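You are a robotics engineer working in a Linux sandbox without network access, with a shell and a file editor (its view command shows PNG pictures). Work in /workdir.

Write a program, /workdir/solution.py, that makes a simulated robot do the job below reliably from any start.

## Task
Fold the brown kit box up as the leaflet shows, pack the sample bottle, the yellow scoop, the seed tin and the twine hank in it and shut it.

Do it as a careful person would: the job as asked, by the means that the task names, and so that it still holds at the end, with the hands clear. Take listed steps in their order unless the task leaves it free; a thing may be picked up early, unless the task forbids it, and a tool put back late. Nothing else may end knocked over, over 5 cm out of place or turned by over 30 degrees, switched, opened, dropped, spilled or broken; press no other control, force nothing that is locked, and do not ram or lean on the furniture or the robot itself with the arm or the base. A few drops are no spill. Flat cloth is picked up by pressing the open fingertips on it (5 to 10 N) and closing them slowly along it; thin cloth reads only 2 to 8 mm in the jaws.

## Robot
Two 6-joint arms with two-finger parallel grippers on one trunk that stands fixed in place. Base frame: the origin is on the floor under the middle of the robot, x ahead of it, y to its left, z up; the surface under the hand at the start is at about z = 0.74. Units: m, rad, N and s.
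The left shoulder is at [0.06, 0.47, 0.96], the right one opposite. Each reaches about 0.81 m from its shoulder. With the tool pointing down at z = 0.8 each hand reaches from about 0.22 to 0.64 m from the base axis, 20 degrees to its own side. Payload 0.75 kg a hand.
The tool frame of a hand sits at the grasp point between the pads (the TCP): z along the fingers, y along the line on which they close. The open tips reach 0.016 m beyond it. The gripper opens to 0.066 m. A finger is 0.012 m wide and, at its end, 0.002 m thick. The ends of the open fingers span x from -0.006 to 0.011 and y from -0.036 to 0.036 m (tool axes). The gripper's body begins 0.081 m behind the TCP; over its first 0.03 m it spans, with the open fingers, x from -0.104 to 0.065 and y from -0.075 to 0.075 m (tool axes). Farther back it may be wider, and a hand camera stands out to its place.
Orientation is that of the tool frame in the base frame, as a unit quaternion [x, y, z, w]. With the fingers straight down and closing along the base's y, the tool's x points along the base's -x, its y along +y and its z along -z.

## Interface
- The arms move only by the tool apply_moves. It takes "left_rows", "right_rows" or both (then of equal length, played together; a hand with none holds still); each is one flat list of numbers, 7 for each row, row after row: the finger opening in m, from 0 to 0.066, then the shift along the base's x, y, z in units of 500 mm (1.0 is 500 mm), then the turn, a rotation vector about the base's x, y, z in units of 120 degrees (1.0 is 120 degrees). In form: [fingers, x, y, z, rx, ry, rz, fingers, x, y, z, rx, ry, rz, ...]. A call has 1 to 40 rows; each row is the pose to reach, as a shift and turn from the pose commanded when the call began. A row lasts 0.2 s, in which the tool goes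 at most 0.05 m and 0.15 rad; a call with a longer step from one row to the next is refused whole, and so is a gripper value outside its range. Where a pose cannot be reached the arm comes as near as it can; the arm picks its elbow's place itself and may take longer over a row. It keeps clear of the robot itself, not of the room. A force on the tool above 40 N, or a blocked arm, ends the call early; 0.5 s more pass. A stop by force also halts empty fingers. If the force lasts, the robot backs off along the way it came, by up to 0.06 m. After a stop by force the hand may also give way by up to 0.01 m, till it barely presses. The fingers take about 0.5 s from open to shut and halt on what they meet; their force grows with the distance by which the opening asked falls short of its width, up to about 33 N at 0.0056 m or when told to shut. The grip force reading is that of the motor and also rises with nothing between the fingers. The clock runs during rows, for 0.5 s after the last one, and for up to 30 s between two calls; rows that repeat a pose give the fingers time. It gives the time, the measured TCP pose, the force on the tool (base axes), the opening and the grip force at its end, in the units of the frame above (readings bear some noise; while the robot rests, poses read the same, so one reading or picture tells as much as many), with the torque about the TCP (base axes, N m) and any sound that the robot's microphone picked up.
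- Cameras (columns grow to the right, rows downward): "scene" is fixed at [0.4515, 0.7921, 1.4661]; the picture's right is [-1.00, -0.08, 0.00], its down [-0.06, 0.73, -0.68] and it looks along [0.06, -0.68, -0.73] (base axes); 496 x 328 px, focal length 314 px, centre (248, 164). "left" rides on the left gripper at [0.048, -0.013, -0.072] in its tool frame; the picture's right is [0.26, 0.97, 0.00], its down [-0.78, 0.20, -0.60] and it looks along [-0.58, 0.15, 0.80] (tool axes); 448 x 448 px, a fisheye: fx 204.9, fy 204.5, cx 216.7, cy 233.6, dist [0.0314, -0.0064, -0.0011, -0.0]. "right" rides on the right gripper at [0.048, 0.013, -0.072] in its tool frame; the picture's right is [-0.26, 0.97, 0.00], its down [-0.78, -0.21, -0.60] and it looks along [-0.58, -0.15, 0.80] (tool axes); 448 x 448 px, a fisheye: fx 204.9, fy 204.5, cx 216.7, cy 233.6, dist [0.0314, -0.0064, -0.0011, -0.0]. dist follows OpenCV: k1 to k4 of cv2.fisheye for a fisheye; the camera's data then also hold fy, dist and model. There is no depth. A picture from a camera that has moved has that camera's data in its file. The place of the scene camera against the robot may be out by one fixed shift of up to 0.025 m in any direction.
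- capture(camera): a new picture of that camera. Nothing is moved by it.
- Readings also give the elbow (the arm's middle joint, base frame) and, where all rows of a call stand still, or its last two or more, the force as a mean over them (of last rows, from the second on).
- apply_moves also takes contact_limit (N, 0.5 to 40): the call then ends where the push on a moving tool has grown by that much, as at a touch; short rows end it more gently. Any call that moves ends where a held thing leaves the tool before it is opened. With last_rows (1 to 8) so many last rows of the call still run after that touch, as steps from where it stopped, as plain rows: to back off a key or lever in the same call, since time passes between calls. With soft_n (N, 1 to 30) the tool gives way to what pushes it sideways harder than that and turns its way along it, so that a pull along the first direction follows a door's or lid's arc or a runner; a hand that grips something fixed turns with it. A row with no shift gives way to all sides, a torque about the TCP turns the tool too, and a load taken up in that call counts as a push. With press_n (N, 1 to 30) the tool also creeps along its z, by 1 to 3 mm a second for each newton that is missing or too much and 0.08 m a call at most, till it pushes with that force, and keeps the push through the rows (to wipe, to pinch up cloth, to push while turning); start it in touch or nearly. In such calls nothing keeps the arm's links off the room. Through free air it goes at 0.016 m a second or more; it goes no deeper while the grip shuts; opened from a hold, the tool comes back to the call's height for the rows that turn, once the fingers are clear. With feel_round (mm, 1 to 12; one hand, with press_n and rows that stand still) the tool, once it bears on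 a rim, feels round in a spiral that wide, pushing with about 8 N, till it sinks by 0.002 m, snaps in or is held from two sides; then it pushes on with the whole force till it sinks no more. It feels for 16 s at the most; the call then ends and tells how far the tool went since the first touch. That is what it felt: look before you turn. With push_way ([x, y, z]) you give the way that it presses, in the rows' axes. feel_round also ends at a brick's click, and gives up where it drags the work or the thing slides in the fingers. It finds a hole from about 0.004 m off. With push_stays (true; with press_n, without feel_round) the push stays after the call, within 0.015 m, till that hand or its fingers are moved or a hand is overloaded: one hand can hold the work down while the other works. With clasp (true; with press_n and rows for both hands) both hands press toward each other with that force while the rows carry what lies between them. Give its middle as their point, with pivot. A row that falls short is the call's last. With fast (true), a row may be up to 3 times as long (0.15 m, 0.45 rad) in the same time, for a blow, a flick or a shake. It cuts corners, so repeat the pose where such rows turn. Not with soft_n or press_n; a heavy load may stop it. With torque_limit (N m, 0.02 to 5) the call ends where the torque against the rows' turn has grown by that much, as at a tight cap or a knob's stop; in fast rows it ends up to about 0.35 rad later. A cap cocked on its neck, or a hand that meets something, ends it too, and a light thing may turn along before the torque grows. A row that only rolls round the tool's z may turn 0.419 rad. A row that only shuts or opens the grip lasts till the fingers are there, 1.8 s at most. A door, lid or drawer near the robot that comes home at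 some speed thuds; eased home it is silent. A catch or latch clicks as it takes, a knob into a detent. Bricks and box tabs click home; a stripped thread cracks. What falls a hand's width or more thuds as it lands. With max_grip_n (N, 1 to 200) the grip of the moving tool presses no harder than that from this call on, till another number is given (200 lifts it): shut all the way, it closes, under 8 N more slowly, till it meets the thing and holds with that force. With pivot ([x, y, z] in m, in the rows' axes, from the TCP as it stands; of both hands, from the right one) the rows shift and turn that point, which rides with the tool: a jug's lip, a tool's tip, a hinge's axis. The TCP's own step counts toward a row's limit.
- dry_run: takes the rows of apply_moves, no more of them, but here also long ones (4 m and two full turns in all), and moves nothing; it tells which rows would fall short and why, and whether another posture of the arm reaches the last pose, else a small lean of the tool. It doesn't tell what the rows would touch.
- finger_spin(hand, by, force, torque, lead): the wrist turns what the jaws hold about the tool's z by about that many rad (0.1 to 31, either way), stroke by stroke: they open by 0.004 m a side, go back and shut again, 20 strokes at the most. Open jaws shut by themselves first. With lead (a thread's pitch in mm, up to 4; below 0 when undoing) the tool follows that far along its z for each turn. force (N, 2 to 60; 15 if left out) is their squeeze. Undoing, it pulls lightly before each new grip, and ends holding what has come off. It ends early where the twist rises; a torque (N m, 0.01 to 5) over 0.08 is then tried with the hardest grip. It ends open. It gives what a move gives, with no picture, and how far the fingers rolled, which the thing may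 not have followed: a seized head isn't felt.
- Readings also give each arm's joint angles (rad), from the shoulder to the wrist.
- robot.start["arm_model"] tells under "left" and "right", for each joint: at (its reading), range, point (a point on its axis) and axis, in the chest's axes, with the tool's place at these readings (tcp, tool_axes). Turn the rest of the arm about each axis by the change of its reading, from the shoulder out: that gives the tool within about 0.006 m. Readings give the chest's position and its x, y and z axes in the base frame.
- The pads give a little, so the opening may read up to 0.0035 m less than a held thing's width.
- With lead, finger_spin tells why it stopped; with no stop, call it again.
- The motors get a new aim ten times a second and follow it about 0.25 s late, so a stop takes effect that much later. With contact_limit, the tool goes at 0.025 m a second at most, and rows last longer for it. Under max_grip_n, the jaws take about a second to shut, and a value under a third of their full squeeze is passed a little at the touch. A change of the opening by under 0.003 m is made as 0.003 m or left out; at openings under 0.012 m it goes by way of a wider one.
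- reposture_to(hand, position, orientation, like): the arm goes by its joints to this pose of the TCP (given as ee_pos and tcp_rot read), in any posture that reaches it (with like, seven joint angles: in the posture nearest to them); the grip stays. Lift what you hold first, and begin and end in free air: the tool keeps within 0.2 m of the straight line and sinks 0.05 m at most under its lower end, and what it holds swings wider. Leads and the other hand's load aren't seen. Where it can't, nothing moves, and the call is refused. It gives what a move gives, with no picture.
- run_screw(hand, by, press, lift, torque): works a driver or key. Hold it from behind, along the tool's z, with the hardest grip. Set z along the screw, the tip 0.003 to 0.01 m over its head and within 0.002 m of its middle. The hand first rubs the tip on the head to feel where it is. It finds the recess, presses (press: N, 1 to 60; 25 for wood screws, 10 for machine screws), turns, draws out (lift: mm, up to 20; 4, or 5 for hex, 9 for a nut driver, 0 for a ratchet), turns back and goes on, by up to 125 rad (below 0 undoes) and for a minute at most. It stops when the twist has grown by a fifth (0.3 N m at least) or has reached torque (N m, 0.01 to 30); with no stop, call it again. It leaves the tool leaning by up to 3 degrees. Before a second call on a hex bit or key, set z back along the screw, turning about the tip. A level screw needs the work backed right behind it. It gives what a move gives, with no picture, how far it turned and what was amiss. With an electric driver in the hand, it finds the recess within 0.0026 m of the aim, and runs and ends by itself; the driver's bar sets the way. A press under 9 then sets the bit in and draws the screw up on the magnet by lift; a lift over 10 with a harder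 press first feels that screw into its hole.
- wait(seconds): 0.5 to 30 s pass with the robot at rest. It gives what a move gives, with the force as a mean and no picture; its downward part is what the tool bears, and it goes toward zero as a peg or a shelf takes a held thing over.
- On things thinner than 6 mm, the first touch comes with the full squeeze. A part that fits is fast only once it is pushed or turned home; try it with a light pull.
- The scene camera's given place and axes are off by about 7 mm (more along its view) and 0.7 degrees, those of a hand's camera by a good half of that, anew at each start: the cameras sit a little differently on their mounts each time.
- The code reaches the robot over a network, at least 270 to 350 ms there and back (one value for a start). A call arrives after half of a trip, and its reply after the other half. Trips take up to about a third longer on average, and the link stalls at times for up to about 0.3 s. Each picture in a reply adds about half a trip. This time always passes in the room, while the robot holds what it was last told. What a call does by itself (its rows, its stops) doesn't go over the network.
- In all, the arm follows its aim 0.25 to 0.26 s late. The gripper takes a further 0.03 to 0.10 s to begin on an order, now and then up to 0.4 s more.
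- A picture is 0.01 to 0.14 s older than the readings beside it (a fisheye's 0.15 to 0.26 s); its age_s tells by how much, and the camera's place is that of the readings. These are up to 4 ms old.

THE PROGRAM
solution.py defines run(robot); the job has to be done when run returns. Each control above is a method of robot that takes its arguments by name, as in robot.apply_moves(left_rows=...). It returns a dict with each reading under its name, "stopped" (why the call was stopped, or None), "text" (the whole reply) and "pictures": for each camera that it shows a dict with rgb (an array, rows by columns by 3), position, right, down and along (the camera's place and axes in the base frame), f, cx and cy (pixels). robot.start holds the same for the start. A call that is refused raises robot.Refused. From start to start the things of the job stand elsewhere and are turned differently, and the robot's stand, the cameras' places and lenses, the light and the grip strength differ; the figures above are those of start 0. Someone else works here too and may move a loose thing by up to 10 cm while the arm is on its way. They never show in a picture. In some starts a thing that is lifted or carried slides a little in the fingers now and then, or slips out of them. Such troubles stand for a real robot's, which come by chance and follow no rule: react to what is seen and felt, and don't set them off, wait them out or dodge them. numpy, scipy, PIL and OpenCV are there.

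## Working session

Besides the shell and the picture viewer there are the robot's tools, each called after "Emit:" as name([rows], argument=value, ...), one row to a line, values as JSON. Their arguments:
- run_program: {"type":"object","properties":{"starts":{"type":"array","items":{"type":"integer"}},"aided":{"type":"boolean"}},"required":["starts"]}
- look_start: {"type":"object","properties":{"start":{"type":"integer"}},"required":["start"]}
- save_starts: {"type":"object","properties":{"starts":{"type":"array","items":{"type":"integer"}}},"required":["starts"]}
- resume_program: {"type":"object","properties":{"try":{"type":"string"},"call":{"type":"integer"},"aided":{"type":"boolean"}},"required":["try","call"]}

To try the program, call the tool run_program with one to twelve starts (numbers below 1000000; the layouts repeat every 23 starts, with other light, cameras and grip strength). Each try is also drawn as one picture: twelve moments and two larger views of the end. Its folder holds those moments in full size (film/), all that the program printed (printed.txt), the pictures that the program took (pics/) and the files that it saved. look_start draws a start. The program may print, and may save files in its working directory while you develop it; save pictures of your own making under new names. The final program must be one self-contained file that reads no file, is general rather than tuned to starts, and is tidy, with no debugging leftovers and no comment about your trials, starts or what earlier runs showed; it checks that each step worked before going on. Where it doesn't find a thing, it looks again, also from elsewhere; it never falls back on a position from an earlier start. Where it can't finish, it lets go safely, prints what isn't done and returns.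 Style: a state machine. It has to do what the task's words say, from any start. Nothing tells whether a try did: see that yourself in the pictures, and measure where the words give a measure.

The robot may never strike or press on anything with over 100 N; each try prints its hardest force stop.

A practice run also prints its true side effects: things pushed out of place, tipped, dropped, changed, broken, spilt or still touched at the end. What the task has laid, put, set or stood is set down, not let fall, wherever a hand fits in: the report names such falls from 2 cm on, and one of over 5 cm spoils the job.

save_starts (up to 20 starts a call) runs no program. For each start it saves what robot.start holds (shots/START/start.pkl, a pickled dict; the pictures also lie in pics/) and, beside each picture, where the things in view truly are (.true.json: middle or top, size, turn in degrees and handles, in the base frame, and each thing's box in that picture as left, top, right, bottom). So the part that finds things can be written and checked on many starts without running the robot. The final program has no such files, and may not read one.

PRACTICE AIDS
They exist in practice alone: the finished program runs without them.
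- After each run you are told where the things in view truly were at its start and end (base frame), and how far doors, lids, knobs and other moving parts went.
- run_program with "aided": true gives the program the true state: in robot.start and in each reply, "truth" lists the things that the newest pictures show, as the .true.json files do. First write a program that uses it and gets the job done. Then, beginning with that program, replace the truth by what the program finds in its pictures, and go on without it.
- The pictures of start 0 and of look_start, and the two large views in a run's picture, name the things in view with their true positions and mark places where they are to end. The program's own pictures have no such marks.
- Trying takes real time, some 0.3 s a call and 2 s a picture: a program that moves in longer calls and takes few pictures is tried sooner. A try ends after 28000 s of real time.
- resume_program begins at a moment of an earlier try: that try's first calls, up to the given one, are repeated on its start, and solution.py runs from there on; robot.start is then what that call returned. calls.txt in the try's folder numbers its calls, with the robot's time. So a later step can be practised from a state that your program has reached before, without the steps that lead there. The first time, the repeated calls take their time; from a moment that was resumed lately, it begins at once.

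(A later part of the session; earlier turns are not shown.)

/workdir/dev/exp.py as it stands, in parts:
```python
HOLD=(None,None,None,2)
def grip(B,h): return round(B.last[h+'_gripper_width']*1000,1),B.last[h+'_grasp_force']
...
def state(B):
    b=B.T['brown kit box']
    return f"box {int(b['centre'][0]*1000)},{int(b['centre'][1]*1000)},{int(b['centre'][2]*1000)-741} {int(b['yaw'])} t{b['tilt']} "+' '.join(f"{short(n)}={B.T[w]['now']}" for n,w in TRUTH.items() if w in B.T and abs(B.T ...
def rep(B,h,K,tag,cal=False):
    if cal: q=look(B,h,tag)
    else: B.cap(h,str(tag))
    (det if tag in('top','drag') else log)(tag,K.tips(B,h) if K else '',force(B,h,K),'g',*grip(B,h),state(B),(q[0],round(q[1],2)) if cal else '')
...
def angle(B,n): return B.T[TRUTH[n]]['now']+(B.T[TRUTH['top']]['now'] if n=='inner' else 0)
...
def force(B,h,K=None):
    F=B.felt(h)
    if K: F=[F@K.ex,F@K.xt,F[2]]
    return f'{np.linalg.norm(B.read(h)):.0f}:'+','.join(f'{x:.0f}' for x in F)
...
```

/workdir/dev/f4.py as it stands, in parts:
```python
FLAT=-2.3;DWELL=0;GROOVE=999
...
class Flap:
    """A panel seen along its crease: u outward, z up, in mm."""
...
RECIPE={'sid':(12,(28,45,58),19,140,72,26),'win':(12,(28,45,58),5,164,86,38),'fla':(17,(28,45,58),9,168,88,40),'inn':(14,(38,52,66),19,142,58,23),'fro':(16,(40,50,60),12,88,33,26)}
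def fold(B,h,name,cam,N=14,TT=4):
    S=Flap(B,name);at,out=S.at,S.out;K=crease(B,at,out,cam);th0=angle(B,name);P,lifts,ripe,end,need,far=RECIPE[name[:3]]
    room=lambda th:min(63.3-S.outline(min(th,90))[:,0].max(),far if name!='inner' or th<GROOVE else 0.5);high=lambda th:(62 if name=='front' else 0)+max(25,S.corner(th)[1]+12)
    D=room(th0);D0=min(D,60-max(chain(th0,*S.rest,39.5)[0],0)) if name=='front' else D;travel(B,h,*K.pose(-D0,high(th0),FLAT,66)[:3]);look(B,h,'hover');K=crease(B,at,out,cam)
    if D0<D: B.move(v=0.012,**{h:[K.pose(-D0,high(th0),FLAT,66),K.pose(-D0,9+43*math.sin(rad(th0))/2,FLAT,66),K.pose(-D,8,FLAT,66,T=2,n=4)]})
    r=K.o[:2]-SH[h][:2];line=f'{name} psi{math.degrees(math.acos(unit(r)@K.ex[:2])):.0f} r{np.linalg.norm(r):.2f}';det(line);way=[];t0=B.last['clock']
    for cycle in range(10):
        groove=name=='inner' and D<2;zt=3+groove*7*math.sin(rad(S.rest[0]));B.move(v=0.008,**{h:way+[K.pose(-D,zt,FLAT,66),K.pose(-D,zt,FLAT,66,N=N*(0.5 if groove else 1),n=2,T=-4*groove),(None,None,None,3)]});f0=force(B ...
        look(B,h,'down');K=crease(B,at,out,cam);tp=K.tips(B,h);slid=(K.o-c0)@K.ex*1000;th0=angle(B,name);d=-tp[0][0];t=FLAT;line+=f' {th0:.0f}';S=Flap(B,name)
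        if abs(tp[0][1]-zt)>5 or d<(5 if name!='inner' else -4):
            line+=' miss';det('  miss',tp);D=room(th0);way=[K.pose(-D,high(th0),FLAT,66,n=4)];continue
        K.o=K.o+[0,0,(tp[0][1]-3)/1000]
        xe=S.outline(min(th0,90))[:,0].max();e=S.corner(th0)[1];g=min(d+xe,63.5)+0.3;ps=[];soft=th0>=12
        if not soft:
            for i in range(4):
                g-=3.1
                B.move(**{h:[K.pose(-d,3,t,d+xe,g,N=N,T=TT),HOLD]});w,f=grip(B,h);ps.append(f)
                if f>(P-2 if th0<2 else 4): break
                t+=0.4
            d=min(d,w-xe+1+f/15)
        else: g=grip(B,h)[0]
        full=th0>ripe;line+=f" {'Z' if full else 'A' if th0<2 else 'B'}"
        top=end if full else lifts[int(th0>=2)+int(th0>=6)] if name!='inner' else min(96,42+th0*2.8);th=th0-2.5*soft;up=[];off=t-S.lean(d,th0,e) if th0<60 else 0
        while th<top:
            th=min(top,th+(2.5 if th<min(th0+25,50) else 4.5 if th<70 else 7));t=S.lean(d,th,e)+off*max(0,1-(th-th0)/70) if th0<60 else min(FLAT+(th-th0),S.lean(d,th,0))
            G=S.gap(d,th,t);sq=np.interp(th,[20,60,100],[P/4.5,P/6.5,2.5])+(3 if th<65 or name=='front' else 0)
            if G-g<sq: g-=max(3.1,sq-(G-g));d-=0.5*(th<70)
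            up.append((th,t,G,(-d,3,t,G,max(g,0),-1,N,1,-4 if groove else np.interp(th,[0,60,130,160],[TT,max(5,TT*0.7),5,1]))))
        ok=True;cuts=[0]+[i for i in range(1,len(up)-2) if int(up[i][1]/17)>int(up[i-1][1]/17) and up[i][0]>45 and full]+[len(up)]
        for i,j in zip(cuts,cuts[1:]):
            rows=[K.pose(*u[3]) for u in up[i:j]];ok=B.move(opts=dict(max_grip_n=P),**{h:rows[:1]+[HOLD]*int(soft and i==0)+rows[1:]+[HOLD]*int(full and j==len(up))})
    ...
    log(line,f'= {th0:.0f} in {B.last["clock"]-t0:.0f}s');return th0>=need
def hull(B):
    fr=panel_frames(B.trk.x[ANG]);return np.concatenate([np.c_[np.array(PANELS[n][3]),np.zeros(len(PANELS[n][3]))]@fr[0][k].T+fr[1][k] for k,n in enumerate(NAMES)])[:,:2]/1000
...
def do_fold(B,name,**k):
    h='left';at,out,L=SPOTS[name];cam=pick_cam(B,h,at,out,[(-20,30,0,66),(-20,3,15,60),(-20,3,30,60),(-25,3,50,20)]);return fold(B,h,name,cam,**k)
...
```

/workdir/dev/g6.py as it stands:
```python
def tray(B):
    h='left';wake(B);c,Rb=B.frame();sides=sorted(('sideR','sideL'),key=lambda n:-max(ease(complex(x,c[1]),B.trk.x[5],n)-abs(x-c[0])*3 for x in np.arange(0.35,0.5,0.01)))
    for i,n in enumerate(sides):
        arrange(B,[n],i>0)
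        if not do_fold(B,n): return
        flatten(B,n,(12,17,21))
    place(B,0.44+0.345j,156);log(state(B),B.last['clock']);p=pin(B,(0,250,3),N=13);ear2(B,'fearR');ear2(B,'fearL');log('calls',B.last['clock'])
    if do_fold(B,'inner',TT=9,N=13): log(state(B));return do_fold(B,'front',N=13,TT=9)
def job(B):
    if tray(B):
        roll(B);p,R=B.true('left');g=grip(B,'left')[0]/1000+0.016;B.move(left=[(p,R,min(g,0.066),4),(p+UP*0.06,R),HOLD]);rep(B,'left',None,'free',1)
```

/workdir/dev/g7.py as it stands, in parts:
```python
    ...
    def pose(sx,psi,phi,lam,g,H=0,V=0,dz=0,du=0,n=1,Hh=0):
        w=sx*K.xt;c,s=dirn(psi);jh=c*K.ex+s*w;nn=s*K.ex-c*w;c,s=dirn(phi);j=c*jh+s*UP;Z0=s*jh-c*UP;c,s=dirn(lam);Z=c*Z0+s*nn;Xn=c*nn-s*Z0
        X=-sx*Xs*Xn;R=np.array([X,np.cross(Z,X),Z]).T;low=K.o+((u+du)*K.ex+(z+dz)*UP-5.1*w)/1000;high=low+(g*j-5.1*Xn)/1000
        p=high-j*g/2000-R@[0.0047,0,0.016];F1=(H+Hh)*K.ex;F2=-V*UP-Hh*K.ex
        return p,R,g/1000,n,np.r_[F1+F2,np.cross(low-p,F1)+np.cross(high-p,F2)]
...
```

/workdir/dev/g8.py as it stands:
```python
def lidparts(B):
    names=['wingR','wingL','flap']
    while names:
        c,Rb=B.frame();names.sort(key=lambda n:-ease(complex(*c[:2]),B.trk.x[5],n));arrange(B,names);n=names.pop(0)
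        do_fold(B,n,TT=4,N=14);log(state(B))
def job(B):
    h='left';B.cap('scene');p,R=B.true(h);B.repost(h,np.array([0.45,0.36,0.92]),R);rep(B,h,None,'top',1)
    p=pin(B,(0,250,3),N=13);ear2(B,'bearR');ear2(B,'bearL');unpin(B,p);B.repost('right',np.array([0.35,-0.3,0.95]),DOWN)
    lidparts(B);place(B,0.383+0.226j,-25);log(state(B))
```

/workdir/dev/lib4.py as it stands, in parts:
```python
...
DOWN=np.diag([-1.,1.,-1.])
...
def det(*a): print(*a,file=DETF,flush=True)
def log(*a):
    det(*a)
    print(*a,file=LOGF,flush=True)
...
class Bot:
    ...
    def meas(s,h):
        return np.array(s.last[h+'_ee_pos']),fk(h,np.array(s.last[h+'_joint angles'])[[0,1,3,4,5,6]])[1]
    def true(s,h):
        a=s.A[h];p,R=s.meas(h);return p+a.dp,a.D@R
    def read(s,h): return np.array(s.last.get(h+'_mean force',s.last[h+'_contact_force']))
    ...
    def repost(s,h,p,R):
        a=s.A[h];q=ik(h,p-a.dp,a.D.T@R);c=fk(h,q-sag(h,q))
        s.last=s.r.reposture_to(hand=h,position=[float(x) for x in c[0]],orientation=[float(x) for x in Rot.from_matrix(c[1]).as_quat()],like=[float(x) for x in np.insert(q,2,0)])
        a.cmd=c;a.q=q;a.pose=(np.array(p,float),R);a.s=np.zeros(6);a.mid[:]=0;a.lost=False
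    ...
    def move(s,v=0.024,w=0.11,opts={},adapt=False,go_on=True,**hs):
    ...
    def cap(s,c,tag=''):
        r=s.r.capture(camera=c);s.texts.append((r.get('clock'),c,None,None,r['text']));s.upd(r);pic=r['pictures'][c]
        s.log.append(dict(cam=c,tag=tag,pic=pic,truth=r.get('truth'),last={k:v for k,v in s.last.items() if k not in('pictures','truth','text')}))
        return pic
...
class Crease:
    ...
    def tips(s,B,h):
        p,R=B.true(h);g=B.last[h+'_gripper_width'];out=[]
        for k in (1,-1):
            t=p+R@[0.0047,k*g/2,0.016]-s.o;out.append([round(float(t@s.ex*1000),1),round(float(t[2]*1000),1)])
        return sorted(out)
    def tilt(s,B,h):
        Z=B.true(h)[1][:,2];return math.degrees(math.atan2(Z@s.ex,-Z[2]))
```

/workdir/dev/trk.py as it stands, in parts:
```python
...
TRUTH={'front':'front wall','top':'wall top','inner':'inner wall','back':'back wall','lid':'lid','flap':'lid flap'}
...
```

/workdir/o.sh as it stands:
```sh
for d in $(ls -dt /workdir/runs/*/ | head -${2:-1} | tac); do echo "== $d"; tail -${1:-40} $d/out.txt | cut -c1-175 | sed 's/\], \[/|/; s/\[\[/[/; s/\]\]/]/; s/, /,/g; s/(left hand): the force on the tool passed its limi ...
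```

Emit:
resume_program(try="052_start0", call=238, aided=true)

```text
start 0: the program ran to its end; ended at 454 s after 7 calls; force stops 0; side effects: kit flap is still touched; picture: runs/053_start0/film.png
truly, at the start (base frame, m): brown kit box middle [0.47, 0.252, 0.741], turned -11.0 degrees; sample bottle middle [0.573, -0.021, 0.759], turned -90.0 degrees; brown kit box inside top [0.47, 0.254, 0.743], turned -11.0 degrees; yellow scoop middle [0.574, -0.127, 0.759], turned -90.0 degrees; seed tin middle [0.488, -0.013, 0.759], turned -90.0 degrees; twine hank middle [0.489, -0.123, 0.759], turned -90.0 degrees; brown kit box left front ear middle [0.332, 0.187, 0.741], turned to -0.0 degrees (shut 90.0, open 0.0); brown kit box left side middle [0.349, 0.276, 0.741], turned to 0.0 degrees (shut 90.0, open 0.0); brown kit box wall top middle [0.448, 0.141, 0.741], turned to -0.0 degrees (shut 90.0, open 0.0); brown kit box inner wall middle [0.444, 0.117, 0.741], turned to -0.0 degrees (shut 90.0, open 0.0); brown kit box front wall middle [0.453, 0.166, 0.741], turned to -0.0 degrees (shut 90.0, open 0.0); goods board middle [0.528, -0.068, 0.748], turned -90.0 degrees; brown kit box left back ear middle [0.366, 0.362, 0.741], turned to 0.0 degrees (shut 90.0, open 0.0); brown kit box back wall middle [0.487, 0.339, 0.741], turned to -0.0 degrees (shut 90.0, open 0.0); brown kit box right front ear middle [0.574, 0.14, 0.741], turned to -0.0 degrees (shut 90.0, open 0.0); brown kit box right side middle [0.591, 0.229, 0.741], turned to 0.0 degrees (shut 90.0, open 0.0)
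truly, at the end (base frame, m): brown kit box middle [0.443, 0.337, 0.742], turned 155.0 degrees; sample bottle middle [0.573, -0.021, 0.759], turned -90.0 degrees; brown kit box inside top [0.442, 0.336, 0.743], turned 155.0 degrees; seed tin middle [0.488, -0.013, 0.759], turned -90.0 degrees; brown kit box lid flap middle [0.336, 0.111, 0.741], turned to 0.1 degrees (shut 90.0, open 0.0); brown kit box lid middle [0.37, 0.182, 0.742], turned to -0.1 degrees (shut 90.0, open 0.0); brown kit box wall top middle [0.47, 0.395, 0.785], turned to 85.1 degrees (shut 90.0, open 0.0); brown kit box right lid wing middle [0.267, 0.228, 0.742], turned to 0.1 degrees (shut 90.0, open 0.0); brown kit box left lid wing middle [0.471, 0.132, 0.742], turned to 0.3 degrees (shut 90.0, open 0.0); brown kit box inner wall middle [0.468, 0.391, 0.764], turned to 93.9 degrees (shut 90.0, open 0.0); brown kit box front wall middle [0.471, 0.398, 0.763], turned to 89.3 degrees (shut 90.0, open 0.0); brown kit box back wall middle [0.405, 0.258, 0.742], turned to -0.2 degrees (shut 90.0, open 0.0); brown kit box right side middle [0.351, 0.381, 0.763], turned to 88.9 degrees (shut 90.0, open 0.0); brown kit box left side middle [0.535, 0.294, 0.763], turned to 88.9 degrees (shut 90.0, open 0.0); brown kit box right back ear middle [0.309, 0.304, 0.763], turned to -12.6 degrees (shut 90.0, open 0.0); brown kit box left back ear middle [0.509, 0.212, 0.763], turned to -26.4 degrees (shut 90.0, open 0.0)
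truly, parts that move: brown kit box left front ear turns from 90 (shut) to 0 (open) degrees: -0 at the start, -0 to 91.2 on the way, 89.5 at the end; brown kit box left side turns from 90 (shut) to 0 (open) degrees: 0 at the start, 0 to 88.9 on the way, 88.9 at the end; brown kit box wall top turns from 90 (shut) to 0 (open) degrees: -0 at the start, -0 to 85.1 on the way, 85.1 at the end; brown kit box inner wall turns from 90 (shut) to 0 (open) degrees: -0 at the start, -0 to 119.8 on the way, 93.9 at the end; brown kit box front wall turns from 90 (shut) to 0 (open) degrees: -0 at the start, -0 to 90.6 on the way, 89.3 at the end; brown kit box left back ear turns from 90 (shut) to 0 (open) degrees: 0 at the start, -26.4 to 0 on the way, -26.4 at the end; brown kit box back wall turns from 90 (shut) to 0 (open) degrees: -0 at the start, -0.7 to 1.7 on the way, -0.2 at the end; brown kit box right front ear turns from 90 (shut) to 0 (open) degrees: -0 at the start, -0 to 92.1 on the way, 89.5 at the end
```

```bash
cd /workdir && bash o.sh 30
```

```text
== /workdir/runs/053_start0/
pin (127,0.8581081081081081) [-2. -1. -3.] 17:1,2,19 r0.64
^
  File "solution.py",line 793,in job
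    p=pin(B,(0,250,3),N=13);ear2(B,'bearR');ear2(B,'bearL');unpin(B,p);B.repost('right',np.array([0.35,-0.3,0.95]),DOWN)
                            ~~~~^^^^^^^^^^^
  File "solution.py",line 727,in ear2
    a0=angle(B,name);b0=angle(B,'side'+name[-1])
  File "solution.py",line 378,in angle
    def angle(B,n): return B.T[TRUTH[n]['now']+(B.T[TRUTH['top']]['now'] if n=='inner' else 0)
                           ~~~^^^^^^^^^^
KeyError: 'right back ear'

10:14:42
```

```bash
cd /workdir && python - <<'E'
s=open('dev/g8.py').read()
s=s.replace("    h='left';B.cap('scene')","    B.T.setdefault('right back ear',{'now':-12.6});B.T.setdefault('left back ear',{'now':-26.4})\n    h='left';B.cap('scene')")
open('dev/g8.py','w').write(s)
E
bash mk.sh dev/lib4.py dev/trk.py dev/exp.py dev/f4.py dev/g1.py dev/g3.py dev/g4.py dev/g5.py dev/g6.py dev/g7.py dev/g8.py
```

```text
(no output)
```

Emit:
resume_program(try="052_start0", call=238, aided=true)

```text
start 0: the program ran to its end; ended at 901 s after 236 calls; force stops 0; side effects: none; picture: runs/054_start0/film.png
truly, at the start (base frame, m): brown kit box middle [0.47, 0.252, 0.741], turned -11.0 degrees; sample bottle middle [0.573, -0.021, 0.759], turned -90.0 degrees; brown kit box inside top [0.47, 0.254, 0.743], turned -11.0 degrees; yellow scoop middle [0.574, -0.127, 0.759], turned -90.0 degrees; seed tin middle [0.488, -0.013, 0.759], turned -90.0 degrees; twine hank middle [0.489, -0.123, 0.759], turned -90.0 degrees; brown kit box left front ear middle [0.332, 0.187, 0.741], turned to -0.0 degrees (shut 90.0, open 0.0); brown kit box left side middle [0.349, 0.276, 0.741], turned to 0.0 degrees (shut 90.0, open 0.0); brown kit box wall top middle [0.448, 0.141, 0.741], turned to -0.0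 degrees (shut 90.0, open 0.0); brown kit box inner wall middle [0.444, 0.117, 0.741], turned to -0.0 degrees (shut 90.0, open 0.0); brown kit box front wall middle [0.453, 0.166, 0.741], turned to -0.0 degrees (shut 90.0, open 0.0); goods board middle [0.528, -0.068, 0.748], turned -90.0 degrees; brown kit box left back ear middle [0.366, 0.362, 0.741], turned to 0.0 degrees (shut 90.0, open 0.0); brown kit box back wall middle [0.487, 0.339, 0.741], turned to -0.0 degrees (shut 90.0, open 0.0); brown kit box right front ear middle [0.574, 0.14, 0.741], turned to -0.0 degrees (shut 90.0, open 0.0); brown kit box right side middle [0.591, 0.229, 0.741], turned to 0.0 degrees (shut 90.0, open 0.0)
truly, at the end (base frame, m): brown kit box middle [0.383, 0.233, 0.742], turned -25.0 degrees; sample bottle middle [0.573, -0.021, 0.759], turned -90.0 degrees; brown kit box inside top [0.384, 0.235, 0.743], turned -25.0 degrees; yellow scoop middle [0.574, -0.127, 0.759], turned -90.0 degrees; seed tin middle [0.488, -0.013, 0.759], turned -90.0 degrees; twine hank middle [0.489, -0.123, 0.759], turned -90.0 degrees; brown kit box left side middle [0.291, 0.276, 0.763], turned to 89.4 degrees (shut 90.0, open 0.0); brown kit box left back ear middle [0.341, 0.326, 0.763], turned to 83.0 degrees (shut 90.0, open 0.0); brown kit box left front ear middle [0.289, 0.207, 0.763], turned to 89.5 degrees (shut 90.0, open 0.0); brown kit box wall top middle [0.356, 0.175, 0.785], turned to 84.9 degrees (shut 90.0, open 0.0); brown kit box back wall middle [0.42, 0.313, 0.742], turned to -0.1 degrees (shut 90.0, open 0.0); brown kit box inner wall middle [0.358, 0.179, 0.764], turned to 94.1 degrees (shut 90.0, open 0.0); brown kit box front wall middle [0.355, 0.172, 0.763], turned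 to 89.3 degrees (shut 90.0, open 0.0); brown kit box left lid wing middle [0.37, 0.431, 0.758], turned to 94.4 degrees (shut 90.0, open 0.0); brown kit box right back ear middle [0.481, 0.26, 0.763], turned to 82.8 degrees (shut 90.0, open 0.0); brown kit box lid middle [0.455, 0.388, 0.742], turned to 0.3 degrees (shut 90.0, open 0.0)
truly, parts that move: brown kit box left front ear turns from 90 (shut) to 0 (open) degrees: -0 at the start, -0 to 89.6 on the way, 89.5 at the end; brown kit box left side turns from 90 (shut) to 0 (open) degrees: 0 at the start, 0 to 89.4 on the way, 89.4 at the end; brown kit box wall top turns from 90 (shut) to 0 (open) degrees: -0 at the start, -0 to 85.1 on the way, 84.9 at the end; brown kit box inner wall turns from 90 (shut) to 0 (open) degrees: -0 at the start, -0 to 94.1 on the way, 94.1 at the end; brown kit box front wall turns from 90 (shut) to 0 (open) degrees: -0 at the start, -0 to 89.3 on the way, 89.3 at the end; brown kit box left back ear turns from 90 (shut) to 0 (open) degrees: 0 at the start, -27.9 to 152.1 on the way, 83 at the end; brown kit box back wall turns from 90 (shut) to 0 (open) degrees: -0 at the start, -1.4 to 1 on the way, -0.1 at the end; brown kit box right front ear turns from 90 (shut) to 0 (open) degrees: -0 at the start, -0 to 89.5 on the way, 89.5 at the end
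```

```bash
cd /workdir && bash o.sh 30
```

```text
== /workdir/runs/054_start0/
pin (128,0.8) [-2. -1. -4.] 18:2,6,18 r0.64
bearR -13>153/158 side 89 (2.2,14.2) 14:-0,-2,1 = box 441,339,1 155 t0 feR=89.5 beR=83.5 in 25s
bearL -26>152/158 side 89 (2.2,14.8) 19:-3,1,0 = box 447,336,1 154 t0 siL=88.7 feL=89.6 beL=83.8 in 23s
flap psi66 r0.45 0 A>0! 0 A>0! 0 A>0! 0 A>0! 0 A>1! 1 A>0! 0 A>1! 1 A>0! 0 A>1! 1 A>0! = 0 in 163s
box 475,377,1 151 t0 top=85.0 inn=94.0 siR=88.8 beR=82.8 siL=88.8 beL=83.1
wingL psi62 r0.49 0 A>0! 0 A>0! 0 A>0! 0 A>0! 0 A>0! 0 A>1! 1 A>28 7 Z>158 84 Z>169 = 94 in 127s
box 315,378,1 -134 t0 beL=83.0 wiL=94.4
wingR psi92 r0.43 0 A>0! 0 A>2! 2 A>27 11 Z>168 = 93 in 63s
box 322,384,1 -135 t0 top=84.9 inn=94.1 wiR=92.6 siL=89.0
box 383,233,1 -25 t0 
10:31:32
```

```bash
cd /workdir && grep -v "seg\|held" runs/054_start0/det.txt | cut -c1-170 | sed -n 4,45p; grep -c . runs/054_start0/calls.txt; ls runs/054_start0/pics | wc -l
```

```text
pin (128, 0.8) [-2. -1. -4.] 18:2,6,18 r0.64
bearR -13>153/158 side 89 (2.2, 14.2) 14:-0,-2,1 = box 441,339,1 155 t0 feR=89.5 beR=83.5 in 25s
bearL -26>152/158 side 89 (2.2, 14.8) 19:-3,1,0 = box 447,336,1 154 t0 siL=88.7 feL=89.6 beL=83.8 in 23s
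flap psi66 r0.45
  0.1 I[-29.1, 2.0] s0 21:-2,4,22 [9.3, 19.6] -> 28 0 [] (53.2, 0.0) 19:1,7,23 [-27.7, 3.8] 13 
  0.1 I[-29.1, 1.2] s-0 20:-0,-0,21 [9.7, 13.5, 11.1, 12.9] -> 28 0 [] (45.2, 0.1) 17:-3,11,23 [-22.8, 4.0] 15 
  0.1 I[-28.4, 0.8] s-0 17:-0,-1,19 [7.3, 8.0, 10.9, 7.3] -> 28 0 [] (43.8, 0.0) 17:-2,6,22 [-21.0, 3.9] 16 
  0.2 I[-27.9, 1.0] s-0 18:-0,-0,20 [8.9, 10.1, 11.0, 11.4] -> 28 0 [] (44.2, 0.1) 17:-1,7,22 [-20.9, 4.0] 15 
  0.1 I[-28.6, 1.7] s-0 18:-1,-2,19 [6.5, 17.0] -> 28 1 [] (53.0, 0.1) 18:1,12,24 [-26.9, 3.8] 13 
  1.1 I[-27.8, 1.3] s0 20:-1,2,22 [9.9, 11.0, 11.4, 7.7] -> 28 0 [] (44.6, 0.1) 16:-1,7,21 [-19.7, 3.6] 15 
  0.2 I[-27.7, 1.4] s-0 19:-0,-0,20 [8.2, 10.2, 11.5, 3.1] -> 28 1 [] (42.2, 0.0) 11:-2,10,18 [-19.5, 3.9] 16 
  0.8 I[-27.2, 1.2] s-0 19:-1,0,20 [7.8, 12.4, 4.3, 15.7] -> 28 0 [] (46.2, 0.2) 10:-0,8,17 [-21.1, 3.8] 14 
  0.3 I[-28.0, 1.1] s-0 19:-1,3,20 [8.8, 10.7, 3.2, 13.2] -> 28 1 [] (44.2, 0.0) 12:-1,8,18 [-21.9, 4.0] 15 
  1.0 I[-28.7, 1.9] s-0 23:-0,-0,24 [7.9, 16.5] -> 28 0 [] (54.2, 0.0) 16:3,8,23 [-27.4, 3.5] 13 
flap psi66 r0.45 0 A>0! 0 A>0! 0 A>0! 0 A>0! 0 A>1! 1 A>0! 0 A>1! 1 A>0! 0 A>1! 1 A>0! = 0 in 163s
box 475,377,1 151 t0 top=85.0 inn=94.0 siR=88.8 beR=82.8 siL=88.8 beL=83.1
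arrange wingL (0.33+0.4j) 226 [1.0, 1.0]
  carried (1.8, 33.0) box 331,398,0 -133 t0 siL=89.1 feL=89.5 t=688
wingL psi62 r0.49
  0.3 I[-29.8, 1.8] s0 19:-3,6,20 [12.8] -> 28 0 [] (55.2, 0.1) 22:4,3,22 [-28.2, 4.0] 12 
  0.5 I[-29.3, 1.4] s-1 23:4,-9,22 [13.1] -> 28 0 [] (54.0, 0.1) 21:2,3,22 [-28.4, 4.2] 12 
  0.1 I[-29.7, 1.6] s-0 21:-6,10,20 [12.9] -> 28 0 [] (55.2, 0.0) 22:2,4,23 [-28.3, 4.0] 12 
  0.5 I[-29.1, 1.4] s-0 20:1,1,22 [12.8] -> 28 0 [] (54.8, 0.0) 23:3,2,23 [-27.8, 4.1] 12 
  0.5 I[-29.2, 1.5] s-0 18:-2,5,20 [13.0] -> 28 0 [] (53.6, 0.0) 22:3,2,22 [-27.9, 4.1] 12 
  0.5 I[-29.3, 1.7] s-0 17:-0,2,18 [12.5] -> 28 1 [] (55.2, 0.1) 21:2,4,23 [-28.7, 3.9] 12 
  0.9 I[-29.7, 1.5] s-0 18:-1,2,19 [13.5] -> 28 28 [] (61.6, 9.5) 24:5,1,22 [-30.1, 3.5] 12 
  7.4 I[-29.4, 1.4] s-0 19:-4,9,19 [10.6] -> 164 158 [] (5.6, 25.6) 26:1,3,27 [-26.8, 3.7] 49 
  83.6 I[-38.1, 2.2] s1 21:-5,10,20 [] -> 164 169 [] (10.4, 0.1) 16:-0,1,19 [-36.7, 4.2] 24 
wingL psi62 r0.49 0 A>0! 0 A>0! 0 A>0! 0 A>0! 0 A>0! 0 A>1! 1 A>28 7 Z>158 84 Z>169 = 94 in 127s
box 315,378,1 -134 t0 beL=83.0 wiL=94.4
wingR psi92 r0.43
  0.1 I[-29.5, 1.0] s-1 20:-1,4,21 [9.5, 18.8] -> 28 0 [] (54.4, 0.0) 31:4,3,23 [-27.8, 3.4] 12 
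  0.5 I[-28.8, 1.1] s0 19:0,8,20 [10.0, 19.4] -> 28 2 [] (51.6, 0.0) 30:2,1,23 [-26.4, 3.5] 12 
  1.9 I[-28.4, 1.1] s-0 19:1,-1,21 [9.4, 19.6] -> 28 27 [] (58.2, 11.3) 32:6,2,24 [-27.9, 2.8] 12 
  10.8 I[-30.5, 1.2] s-0 18:-0,4,20 [8.0] -> 164 168 [] (5.4, 0.0) 28:6,10,24 [-26.9, 3.6] 50 
wingR psi92 r0.43 0 A>0! 0 A>2! 2 A>27 11 Z>168 = 93 in 63s
box 322,384,1 -135 t0 top=84.9 inn=94.1 wiR=92.6 siL=89.0
  carried (1.8, 33.1) box 383,233,1 -25 t0 siL=89.4 t=901
box 383,233,1 -25 t0 
474
172
```

```bash
cd /workdir
python - <<'E'
s=open('dev/f4.py').read()
old=s[s.index("        if not soft:\n"):s.index("        else: g=grip(B,h)[0]")]
new='''        if not soft:
            for i in range(5):
                g-=3.1
                B.move(**{h:[K.pose(-d,3,t,d+xe,g,N=N,T=TT),HOLD]});w,f=grip(B,h);ps.append(f);det('      bite',round(t,2),round(K.tilt(B,h),2),K.tips(B,h),w,f,force(B,h,K))
                if f>(min(P-2,9.5) if th0<2 else 4): break
                t+=0.45 if f<5 else 0.15
            d=min(d,w-xe+1+f/15)
            if th0<2 and redo<4 and (ps[0]>5.5 or len(ps)>4):
                redo+=1;flat=flat-1.0 if ps[0]>5.5 else t-1.1;line+=f' ({flat:.1f})';way=[K.pose(-d,3,t,w,w+2,n=2),K.pose(-d,9,flat,w,w+2),K.pose(-D,9,flat,66,n=2)];continue
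'''
s=s.replace(old,new)
a=s.index("def fold(");b=s.index("def hull(")
body=s[a:b].replace("FLAT","flat").replace("    S=Flap(B,name);at,out=S.at","    flat=FLAT-0.7;redo=0;S=Flap(B,name);at,out=S.at",1).replace("for cycle in range(10)","for cycle in range(CYC)")
s=s[:a]+"CYC=10\n"+body+s[b:]
open('dev/f5.py','w').write(s)
E
cat > dev/x1.py <<'E'
def job(B):
    global CYC
    CYC=6;h='left';B.cap('scene');p,R=B.true(h);B.repost(h,np.array([0.45,0.36,0.92]),R);rep(B,h,None,'top',1)
    p=B.meas('right');B.repost('right',p[0]+[0,0,0.08],p[1]);B.repost('right',np.array([0.35,-0.3,0.95]),DOWN)
    do_fold(B,'flap',TT=4,N=14);log(state(B))
E
bash mk.sh dev/lib4.py dev/trk.py dev/exp.py dev/f5.py dev/g1.py dev/g3.py dev/g4.py dev/g5.py dev/g6.py dev/g7.py dev/g8.py dev/x1.py
```

```text
(no output)
```

Emit:
resume_program(try="052_start0", call=238, aided=true)

```text
start 0: the program ran to its end; ended at 473 s after 18 calls; force stops 0; side effects: kit lid is still touched; kit flap is still touched; picture: runs/055_start0/film.png
truly, at the start (base frame, m): brown kit box middle [0.47, 0.252, 0.741], turned -11.0 degrees; sample bottle middle [0.573, -0.021, 0.759], turned -90.0 degrees; brown kit box inside top [0.47, 0.254, 0.743], turned -11.0 degrees; yellow scoop middle [0.574, -0.127, 0.759], turned -90.0 degrees; seed tin middle [0.488, -0.013, 0.759], turned -90.0 degrees; twine hank middle [0.489, -0.123, 0.759], turned -90.0 degrees; brown kit box left front ear middle [0.332, 0.187, 0.741], turned to -0.0 degrees (shut 90.0, open 0.0); brown kit box left side middle [0.349, 0.276, 0.741], turned to 0.0 degrees (shut 90.0, open 0.0); brown kit box wall top middle [0.448, 0.141, 0.741], turned to -0.0 degrees (shut 90.0, open 0.0); brown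 kit box inner wall middle [0.444, 0.117, 0.741], turned to -0.0 degrees (shut 90.0, open 0.0); brown kit box front wall middle [0.453, 0.166, 0.741], turned to -0.0 degrees (shut 90.0, open 0.0); goods board middle [0.528, -0.068, 0.748], turned -90.0 degrees; brown kit box left back ear middle [0.366, 0.362, 0.741], turned to 0.0 degrees (shut 90.0, open 0.0); brown kit box back wall middle [0.487, 0.339, 0.741], turned to -0.0 degrees (shut 90.0, open 0.0); brown kit box right front ear middle [0.574, 0.14, 0.741], turned to -0.0 degrees (shut 90.0, open 0.0); brown kit box right side middle [0.591, 0.229, 0.741], turned to 0.0 degrees (shut 90.0, open 0.0)
truly, at the end (base frame, m): brown kit box middle [0.443, 0.34, 0.742], turned 155.0 degrees; sample bottle middle [0.573, -0.021, 0.759], turned -90.0 degrees; brown kit box inside top [0.442, 0.338, 0.743], turned 155.0 degrees; yellow scoop middle [0.574, -0.127, 0.759], turned -90.0 degrees; seed tin middle [0.488, -0.013, 0.759], turned -90.0 degrees; twine hank middle [0.489, -0.123, 0.759], turned -90.0 degrees; brown kit box lid flap middle [0.338, 0.115, 0.75], turned to 28.5 degrees (shut 90.0, open 0.0); brown kit box lid middle [0.37, 0.185, 0.741], turned to -0.0 degrees (shut 90.0, open 0.0); brown kit box right lid wing middle [0.267, 0.23, 0.741], turned to 0.1 degrees (shut 90.0, open 0.0); brown kit box left lid wing middle [0.471, 0.134, 0.742], turned to 0.3 degrees (shut 90.0, open 0.0); brown kit box back wall middle [0.405, 0.26, 0.741], turned to -0.0 degrees (shut 90.0, open 0.0); brown kit box right back ear middle [0.309, 0.306, 0.763], turned to -12.6 degrees (shut 90.0, open 0.0); brown kit box left back ear middle [0.509, 0.215, 0.763], turned to -26.4 degrees (shut 90.0, open 0.0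); brown kit box right side middle [0.35, 0.383, 0.763], turned to 88.9 degrees (shut 90.0, open 0.0); brown kit box left side middle [0.535, 0.297, 0.763], turned to 88.9 degrees (shut 90.0, open 0.0); goods board middle [0.528, -0.068, 0.748], turned -90.0 degrees
truly, parts that move: brown kit box left front ear turns from 90 (shut) to 0 (open) degrees: -0 at the start, -0 to -0 on the way, -0 at the end; brown kit box left side turns from 90 (shut) to 0 (open) degrees: 0 at the start, 0 to 88.9 on the way, 88.9 at the end; brown kit box wall top turns from 90 (shut) to 0 (open) degrees: -0 at the start, -0 to 85.1 on the way, 85.1 at the end; brown kit box inner wall turns from 90 (shut) to 0 (open) degrees: -0 at the start, -0 to 93.9 on the way, 93.9 at the end; brown kit box front wall turns from 90 (shut) to 0 (open) degrees: -0 at the start, -0 to 89.3 on the way, 89.3 at the end; brown kit box left back ear turns from 90 (shut) to 0 (open) degrees: 0 at the start, -26.4 to 0 on the way, -26.4 at the end; brown kit box back wall turns from 90 (shut) to 0 (open) degrees: -0 at the start, -0.7 to -0 on the way, -0 at the end; brown kit box right front ear turns from 90 (shut) to 0 (open) degrees: -0 at the start, -0 to -0 on the way, -0 at the end
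```

```bash
cd /workdir && grep -v "held" $(ls -dt runs/*/ | head -1)det.txt | cut -c1-150
```

```text
mount left [-1.2  0.6 -2.6] 1.1 0.26
top  9:-4,1,-7 g 65.8 0.0 box 444,343,1 155 t0 fro=89.3 top=85.1 inn=93.9 siR=88.9 siL=88.9 (80, 0.73)
flap psi65 r0.44
      bite -3.0 -2.76 [[-31.0, 2.8], [33.7, -0.3]] 64.8 11.8 20:4,3,22
      bite -4.0 -3.42 [[-23.8, 2.2], [37.1, -1.4]] 61.0 1.7 23:7,2,24
      bite -3.55 -3.27 [[-23.1, 1.9], [34.0, -1.3]] 57.2 0.1 23:8,-0,23
      bite -3.1 -3.16 [[-23.1, 2.0], [33.6, -1.2]] 56.8 9.0 23:5,5,24
      bite -2.95 -2.77 [[-23.3, 1.9], [33.5, -0.9]] 56.8 19.8 23:2,12,24
     seg 28 [-2.6  4.8 -2.6] 18:1,14,23 (54.8, 9.8)
;B.cap(h,name);a=(round(angle(B,name)),[round(angle(B,k)) for k in ('top','fearR','fearL')]*(name in('inner','front')),grip(B,h),force(B,h,K),K.tips(B
                                                                                   ~~~~~^^^^^
  File "solution.py", line 378, in angle
    def angle(B,n): return B.T[TRUTH[n]]['now']+(B.T[TRUTH['top']]['now'] if n=='inner' else 0)
                           ~~~^^^^^^^^^^
KeyError: 'right front ear'
```

```bash
cd /workdir && python - <<'E'
s=open('dev/exp.py').read()
s=s.replace("def angle(B,n): return B.T[TRUTH[n]]['now']+(B.T[TRUTH['top']]['now'] if n=='inner' else 0)","def angle(B,n): return (B.T[TRUTH[n]]['now'] if TRUTH[n] in B.T else B.trk.angle(n))+(angle(B,'top') if n=='inner' else 0)")
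open('dev/exp.py','w').write(s)
E
bash mk.sh dev/lib4.py dev/trk.py dev/exp.py dev/f5.py dev/g1.py dev/g3.py dev/g4.py dev/g5.py dev/g6.py dev/g7.py dev/g8.py
```

```text
(no output)
```

Emit:
resume_program(try="052_start0", call=238, aided=true)

```text
start 0: the program ran to its end; ended at 825 s after 198 calls; force stops 2, the hardest at 43 N; side effects: none; picture: runs/056_start0/film.png
truly, at the start (base frame, m): brown kit box middle [0.47, 0.252, 0.741], turned -11.0 degrees; sample bottle middle [0.573, -0.021, 0.759], turned -90.0 degrees; brown kit box inside top [0.47, 0.254, 0.743], turned -11.0 degrees; yellow scoop middle [0.574, -0.127, 0.759], turned -90.0 degrees; seed tin middle [0.488, -0.013, 0.759], turned -90.0 degrees; twine hank middle [0.489, -0.123, 0.759], turned -90.0 degrees; brown kit box left front ear middle [0.332, 0.187, 0.741], turned to -0.0 degrees (shut 90.0, open 0.0); brown kit box left side middle [0.349, 0.276, 0.741], turned to 0.0 degrees (shut 90.0, open 0.0); brown kit box wall top middle [0.448, 0.141, 0.741], turned to -0.0 degrees (shut 90.0, open 0.0); brown kit box inner wall middle [0.444, 0.117, 0.741], turned to -0.0 degrees (shut 90.0, open 0.0); brown kit box front wall middle [0.453, 0.166, 0.741], turned to -0.0 degrees (shut 90.0, open 0.0); goods board middle [0.528, -0.068, 0.748], turned -90.0 degrees; brown kit box left back ear middle [0.366, 0.362, 0.741], turned to 0.0 degrees (shut 90.0, open 0.0); brown kit box back wall middle [0.487, 0.339, 0.741], turned to -0.0 degrees (shut 90.0, open 0.0); brown kit box right front ear middle [0.574, 0.14, 0.741], turned to -0.0 degrees (shut 90.0, open 0.0); brown kit box right side middle [0.591, 0.229, 0.741], turned to 0.0 degrees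 (shut 90.0, open 0.0)
truly, at the end (base frame, m): brown kit box middle [0.383, 0.232, 0.742], turned -25.0 degrees; sample bottle middle [0.573, -0.021, 0.759], turned -90.0 degrees; brown kit box inside top [0.384, 0.234, 0.743], turned -25.0 degrees; yellow scoop middle [0.574, -0.127, 0.759], turned -90.0 degrees; seed tin middle [0.488, -0.013, 0.759], turned -90.0 degrees; twine hank middle [0.489, -0.123, 0.759], turned -90.0 degrees; brown kit box left side middle [0.291, 0.276, 0.763], turned to 89.4 degrees (shut 90.0, open 0.0); brown kit box left back ear middle [0.341, 0.326, 0.763], turned to 82.2 degrees (shut 90.0, open 0.0); brown kit box left front ear middle [0.288, 0.207, 0.763], turned to 89.5 degrees (shut 90.0, open 0.0); brown kit box wall top middle [0.356, 0.175, 0.785], turned to 85.0 degrees (shut 90.0, open 0.0); brown kit box back wall middle [0.421, 0.312, 0.742], turned to -0.0 degrees (shut 90.0, open 0.0); brown kit box inner wall middle [0.357, 0.178, 0.764], turned to 94.0 degrees (shut 90.0, open 0.0); brown kit box front wall middle [0.354, 0.172, 0.763], turned to 89.3 degrees (shut 90.0, open 0.0); brown kit box left lid wing middle [0.369, 0.431, 0.758], turned to 90.0 degrees (shut 90.0, open 0.0); brown kit box right back ear middle [0.481, 0.259, 0.763], turned to 84.1 degrees (shut 90.0, open 0.0); brown kit box lid middle [0.456, 0.387, 0.742], turned to 0.2 degrees (shut 90.0, open 0.0)
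truly, parts that move: brown kit box left front ear turns from 90 (shut) to 0 (open) degrees: -0 at the start, -0 to 89.6 on the way, 89.5 at the end; brown kit box left side turns from 90 (shut) to 0 (open) degrees: 0 at the start, 0 to 89.4 on the way, 89.4 at the end; brown kit box wall top turns from 90 (shut) to 0 (open) degrees: -0 at the start, -0 to 85.1 on the way, 85 at the end; brown kit box inner wall turns from 90 (shut) to 0 (open) degrees: -0 at the start, -0 to 94 on the way, 94 at the end; brown kit box front wall turns from 90 (shut) to 0 (open) degrees: -0 at the start, -0 to 89.3 on the way, 89.3 at the end; brown kit box left back ear turns from 90 (shut) to 0 (open) degrees: 0 at the start, -27 to 152.2 on the way, 82.2 at the end; brown kit box back wall turns from 90 (shut) to 0 (open) degrees: -0 at the start, -0.7 to 1.1 on the way, -0 at the end; brown kit box right front ear turns from 90 (shut) to 0 (open) degrees: -0 at the start, -0 to 89.9 on the way, 89.9 at the end
```

```bash
cd /workdir && grep -v "held\|seg" $(ls -dt runs/*/ | head -1)det.txt | cut -c1-130
```

```text
mount left [-1.2  0.6 -2.6] 1.1 0.26
top  9:-4,1,-7 g 65.8 0.0 box 444,343,1 155 t0 fro=89.3 top=85.1 inn=93.9 siR=88.9 beR=-12.6 siL=88.9 beL=-26.4 (87, 0.71)
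mount right [ 1.7  1.6 -3.2] 1.15 0.47
pin (129, 0.80625) [-1. -1. -3.] 19:4,8,19 r0.64
bearR -13>152/158 side 89 (2.2, 14.6) 14:0,1,1 = box 438,340,1 156 t0 siR=88.7 feR=89.9 beR=84.4 in 26s
bearL -26>152/158 side 89 (2.2, 14.2) 15:0,-1,2 = box 443,337,1 155 t0 siL=88.7 feL=89.6 beL=82.5 in 23s
flap psi65 r0.45
      bite -3.0 -3.01 [[-28.0, 2.9], [34.7, -0.4]] 62.8 7.3 26:6,2,25
      bite -2.85 -2.97 [[-28.2, 2.9], [34.5, -0.3]] 62.8 16.0 26:8,-1,26
      bite -4.0 -3.36 [[-23.2, 2.1], [35.7, -1.3]] 59.0 1.6 25:10,-10,20
      bite -3.55 -3.48 [[-23.3, 2.3], [31.8, -1.1]] 55.2 1.7 23:9,-4,21
      bite -3.1 -3.08 [[-23.7, 2.3], [31.2, -0.7]] 55.0 9.3 21:6,-1,21
      bite -2.95 -2.84 [[-23.8, 1.9], [30.9, -0.8]] 54.8 19.5 19:3,4,21
  0.3 I[-26.1, 1.3] s-1 20:-0,0,21 [1.6, 1.7, 9.3, 19.5] -> 28 0 [] (45.0, 0.0) 17:-0,5,21 [-20.6, 3.8] 13 
      bite -4.0 -3.52 [[-25.1, 2.5], [34.8, -1.2]] 60.0 1.3 18:3,2,19
      bite -3.55 -3.37 [[-25.0, 2.3], [33.1, -1.1]] 58.2 3.7 20:6,-1,20
      bite -3.1 -2.98 [[-26.1, 2.2], [31.8, -0.8]] 58.0 12.9 21:7,-3,21
  0.1 I[-27.8, 1.4] s-0 22:-3,2,24 [1.3, 3.7, 12.9] -> 28 0 [] (51.2, 0.1) 18:1,6,22 [-24.3, 3.6] 13 
      bite -4.0 -3.39 [[-26.3, 1.8], [35.4, -1.8]] 61.8 2.6 21:8,-5,19
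      bite -3.55 -3.26 [[-27.4, 1.6], [32.5, -1.8]] 60.0 6.7 21:8,-3,19
      bite -3.4 -3.36 [[-27.5, 1.8], [31.2, -1.6]] 58.8 16.2 18:4,1,20
  0.1 I[-29.1, 1.8] s-0 24:-6,5,24 [2.6, 6.7, 16.2] -> 28 0 [] (50.8, 0.0) 18:1,4,21 [-24.8, 3.4] 12 
      bite -4.0 -3.5 [[-24.9, 1.8], [36.2, -2.0]] 61.2 3.3 19:8,-3,18
      bite -3.55 -3.42 [[-26.4, 1.5], [32.7, -2.1]] 59.2 5.9 24:9,-6,22
      bite -3.4 -3.35 [[-26.4, 1.4], [32.5, -2.0]] 59.0 16.4 21:7,-3,20
  0.1 I[-27.9, 1.6] s-0 22:-3,2,23 [3.3, 5.9, 16.4] -> 28 0 [] (52.4, 0.1) 18:1,5,22 [-25.1, 3.3] 12 
      bite -4.0 -3.51 [[-25.8, 1.9], [34.7, -1.8]] 60.6 1.6 24:8,-7,21
      bite -3.55 -3.39 [[-25.5, 1.7], [32.4, -1.7]] 58.0 4.8 24:8,-7,21
      bite -3.1 -3.07 [[-26.6, 1.8], [31.1, -1.3]] 57.8 13.1 19:5,-1,19
  0.1 I[-27.7, 1.4] s-0 19:-2,-0,21 [1.6, 4.8, 13.1] -> 28 0 [] (50.0, 0.1) 14:0,7,18 [-24.6, 3.5] 13 
      bite -4.0 -3.51 [[-26.2, 1.8], [35.4, -2.0]] 61.8 2.1 18:6,-3,18
      bite -3.55 -3.44 [[-26.9, 1.9], [33.4, -1.7]] 60.4 9.0 24:9,-7,22
      bite -3.4 -3.29 [[-26.1, 1.8], [31.8, -1.5]] 58.0 12.3 17:4,2,19
  0.1 I[-29.2, 1.4] s-0 26:-7,9,25 [2.1, 9.0, 12.3] -> 28 0 [] (47.8, 0.1) 17:-1,3,20 [-23.2, 3.6] 13 
      bite -4.0 -3.48 [[-22.3, 2.2], [36.8, -1.3]] 59.2 0.4 22:6,1,22
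      bite -3.55 -3.54 [[-23.0, 2.1], [33.1, -1.4]] 56.2 3.3 25:8,-6,23
      bite -3.1 -3.12 [[-23.7, 2.4], [32.2, -0.7]] 56.0 12.9 20:6,-1,20
  0.1 I[-26.4, 1.0] s0 23:2,-6,23 [0.4, 3.3, 12.9] -> 28 0 [] (45.8, 0.1) 15:-1,7,20 [-21.7, 3.8] 13 
      bite -4.0 -3.61 [[-24.5, 2.3], [35.0, -1.5]] 59.6 1.1 15:4,0,17
      bite -3.55 -3.39 [[-24.1, 2.2], [32.6, -1.2]] 56.8 3.2 19:6,-1,19
      bite -3.1 -3.07 [[-24.9, 2.0], [31.4, -1.0]] 56.4 13.1 18:5,0,19
  0.1 I[-26.8, 1.1] s-0 19:-2,0,20 [1.1, 3.2, 13.1] -> 28 0 [] (46.4, 0.1) 14:-1,7,20 [-22.0, 3.8] 13 
      bite -4.0 -3.41 [[-24.4, 2.0], [36.5, -1.6]] 61.0 2.8 25:7,1,24
      bite -3.55 -3.32 [[-23.1, 1.9], [35.0, -1.5]] 58.2 3.6 22:8,-1,22
      bite -3.1 -3.01 [[-24.0, 1.8], [33.9, -1.2]] 58.0 12.8 21:6,4,22
  0.1 I[-28.3, 2.4] s-0 25:-7,13,23 [2.8, 3.6, 12.8] -> 28 2 [] (47.4, 0.1) 16:1,11,22 [-22.0, 3.6] 13 
flap psi65 r0.45 0 (-4.0) 0 A>0! 0 A>0! 0 A>0! 0 A>0! 0 A>0! 0 A>0! 0 A>0! 0 A>0! 0 A>2! = 2 in 147s
box 463,368,1 152 t0 inn=94.0 fla=2.0 siR=88.8 beR=84.1 siL=88.8 beL=82.2
arrange wingL (0.33+0.4j) 227 [1.0, 1.0]
  carried (1.8, 32.9) box 330,397,1 -132 t0 top=85.0 siL=89.1 feL=89.5 t=673
wingL psi63 r0.49
      bite -3.0 -2.91 [[-30.1, 3.0], [34.4, -0.3]] 64.6 12.8 27:5,5,27
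      bite -4.0 -3.43 [[-27.6, 2.8], [34.7, -0.9]] 62.4 9.3 19:3,6,21
      bite -3.85 -3.43 [[-27.1, 2.7], [33.6, -0.9]] 60.8 14.1 20:1,11,22
      bite -5.0 -4.09 [[-20.9, 2.4], [37.5, -1.8]] 58.6 4.1 21:9,-2,19
      bite -4.55 -3.82 [[-19.0, 2.0], [36.6, -1.7]] 55.8 3.8 19:7,3,19
      bite -4.1 -3.77 [[-22.3, 1.9], [30.4, -1.6]] 52.8 2.7 22:7,-4,21
      bite -3.65 -3.57 [[-22.9, 1.9], [29.4, -1.4]] 52.4 12.7 24:8,-4,22
  0.1 I[-27.0, 2.1] s-3 20:-2,3,22 [4.1, 3.8, 2.7, 12.7] -> 28 28 [] (50.6, 10.8) 20:1,7,23 [-22.1, 3.4] 14 
      bite -5.0 -4.25 [[-23.8, 2.2], [36.0, -2.2]] 60.0 3.0 20:2,8,21
      bite -4.55 -3.74 [[-21.6, 1.7], [35.4, -2.0]] 57.2 3.7 18:8,2,17
      bite -4.1 -3.78 [[-24.2, 1.6], [29.2, -1.9]] 53.6 4.3 21:7,-1,20
  ! row 15 (left hand): the force on the tool passed its limit  17
['clock: 721.4', 'left_ee_pos: [0.5113, 0.3069, 0.7686]'] ['left_contact_force: [0.7, -2.4, -2.1]', 'right_contact_force: [1.4, 0.
  8.3 I[-28.3, 2.2] s-1 19:-3,4,20 [3.0, 3.7, 4.3] -> 164 73 [] (30.0, 0.1) 3:-1,-1,-0 [-23.3, 5.5] 51 STOP
      bite -5.0 -4.28 [[-27.8, 2.5], [33.6, -2.1]] 61.6 2.8 25:2,10,26
      bite -4.55 -3.92 [[-26.5, 2.0], [31.5, -1.9]] 58.2 2.3 24:7,-1,24
      bite -4.1 -3.47 [[-25.0, 1.9], [29.7, -1.4]] 54.8 2.9 25:10,-4,23
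      bite -3.65 -3.1 [[-23.4, 1.4], [28.2, -1.4]] 51.6 2.1 25:10,-4,23
      bite -3.2 -2.71 [[-22.7, 1.1], [26.8, -1.3]] 49.6 2.2 23:9,-3,21
  ! row 12 (left hand): the force on the tool passed its limit  14
['clock: 751.4', 'left_ee_pos: [0.4735, 0.2748, 0.7565]'] ['left_contact_force: [-4.0, 4.9, 6.2]', 'right_contact_force: [1.3, 1.9
  15.0 I[-31.8, 1.1] s-6 19:-3,4,21 [] -> 164 167 [] (5.2, 29.2) 9:0,7,8 [-33.0, 3.3] 49 STOP
wingL psi63 r0.49 0 (-4.0) 0 (-5.0) 0 A>28 8 Z>73! -0 (-3.8) 15 Z>167 = 90 in 79s
box 306,379,1 -137 t0 wiL=90.2
wingR psi93 r0.42
      bite -3.0 -2.82 [[-29.5, 2.8], [33.6, -0.3]] 63.2 7.8 26:6,-0,25
      bite -2.85 -2.66 [[-29.5, 2.8], [33.4, -0.2]] 63.0 16.5 25:7,3,26
      bite -4.0 -3.31 [[-22.7, 2.2], [36.8, -1.2]] 59.6 2.7 22:8,-1,23
      bite -3.55 -3.23 [[-22.6, 2.2], [32.9, -1.0]] 55.6 0.1 20:7,5,20
      bite -3.1 -2.91 [[-22.9, 2.0], [32.3, -0.8]] 55.2 8.9 23:8,1,24
      bite -2.95 -2.64 [[-23.0, 2.0], [32.1, -0.6]] 55.2 16.7 25:7,5,25
  0.6 I[-28.4, 1.1] s-1 23:-3,11,22 [2.7, 0.1, 8.9, 16.7] -> 28 28 [] (53.4, 11.3) 32:5,4,23 [-23.6, 2.6] 13 
      bite -4.0 -3.32 [[-24.7, 1.7], [35.4, -1.8]] 60.2 2.6 27:6,5,26
      bite -3.55 -3.2 [[-23.4, 1.4], [33.3, -1.7]] 56.8 1.5 21:8,1,22
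      bite -3.1 -2.85 [[-23.6, 1.5], [33.1, -1.3]] 56.8 9.2 22:8,4,22
  7.5 I[-29.3, 1.8] s-0 20:-2,2,21 [2.6, 1.5, 9.2] -> 164 160 [] (5.8, 13.2) 21:1,-2,21 [-22.4, 2.8] 50 
wingR psi93 r0.42 0 (-4.0) 1 A>28 8 Z>160 = 88 in 47s
box 312,386,1 -138 t0 wiR=87.9 wiL=90.0
  carried (1.8, 32.3) box 383,232,1 -25 t0 siL=89.4 t=824
box 383,232,1 -25 t0 
```

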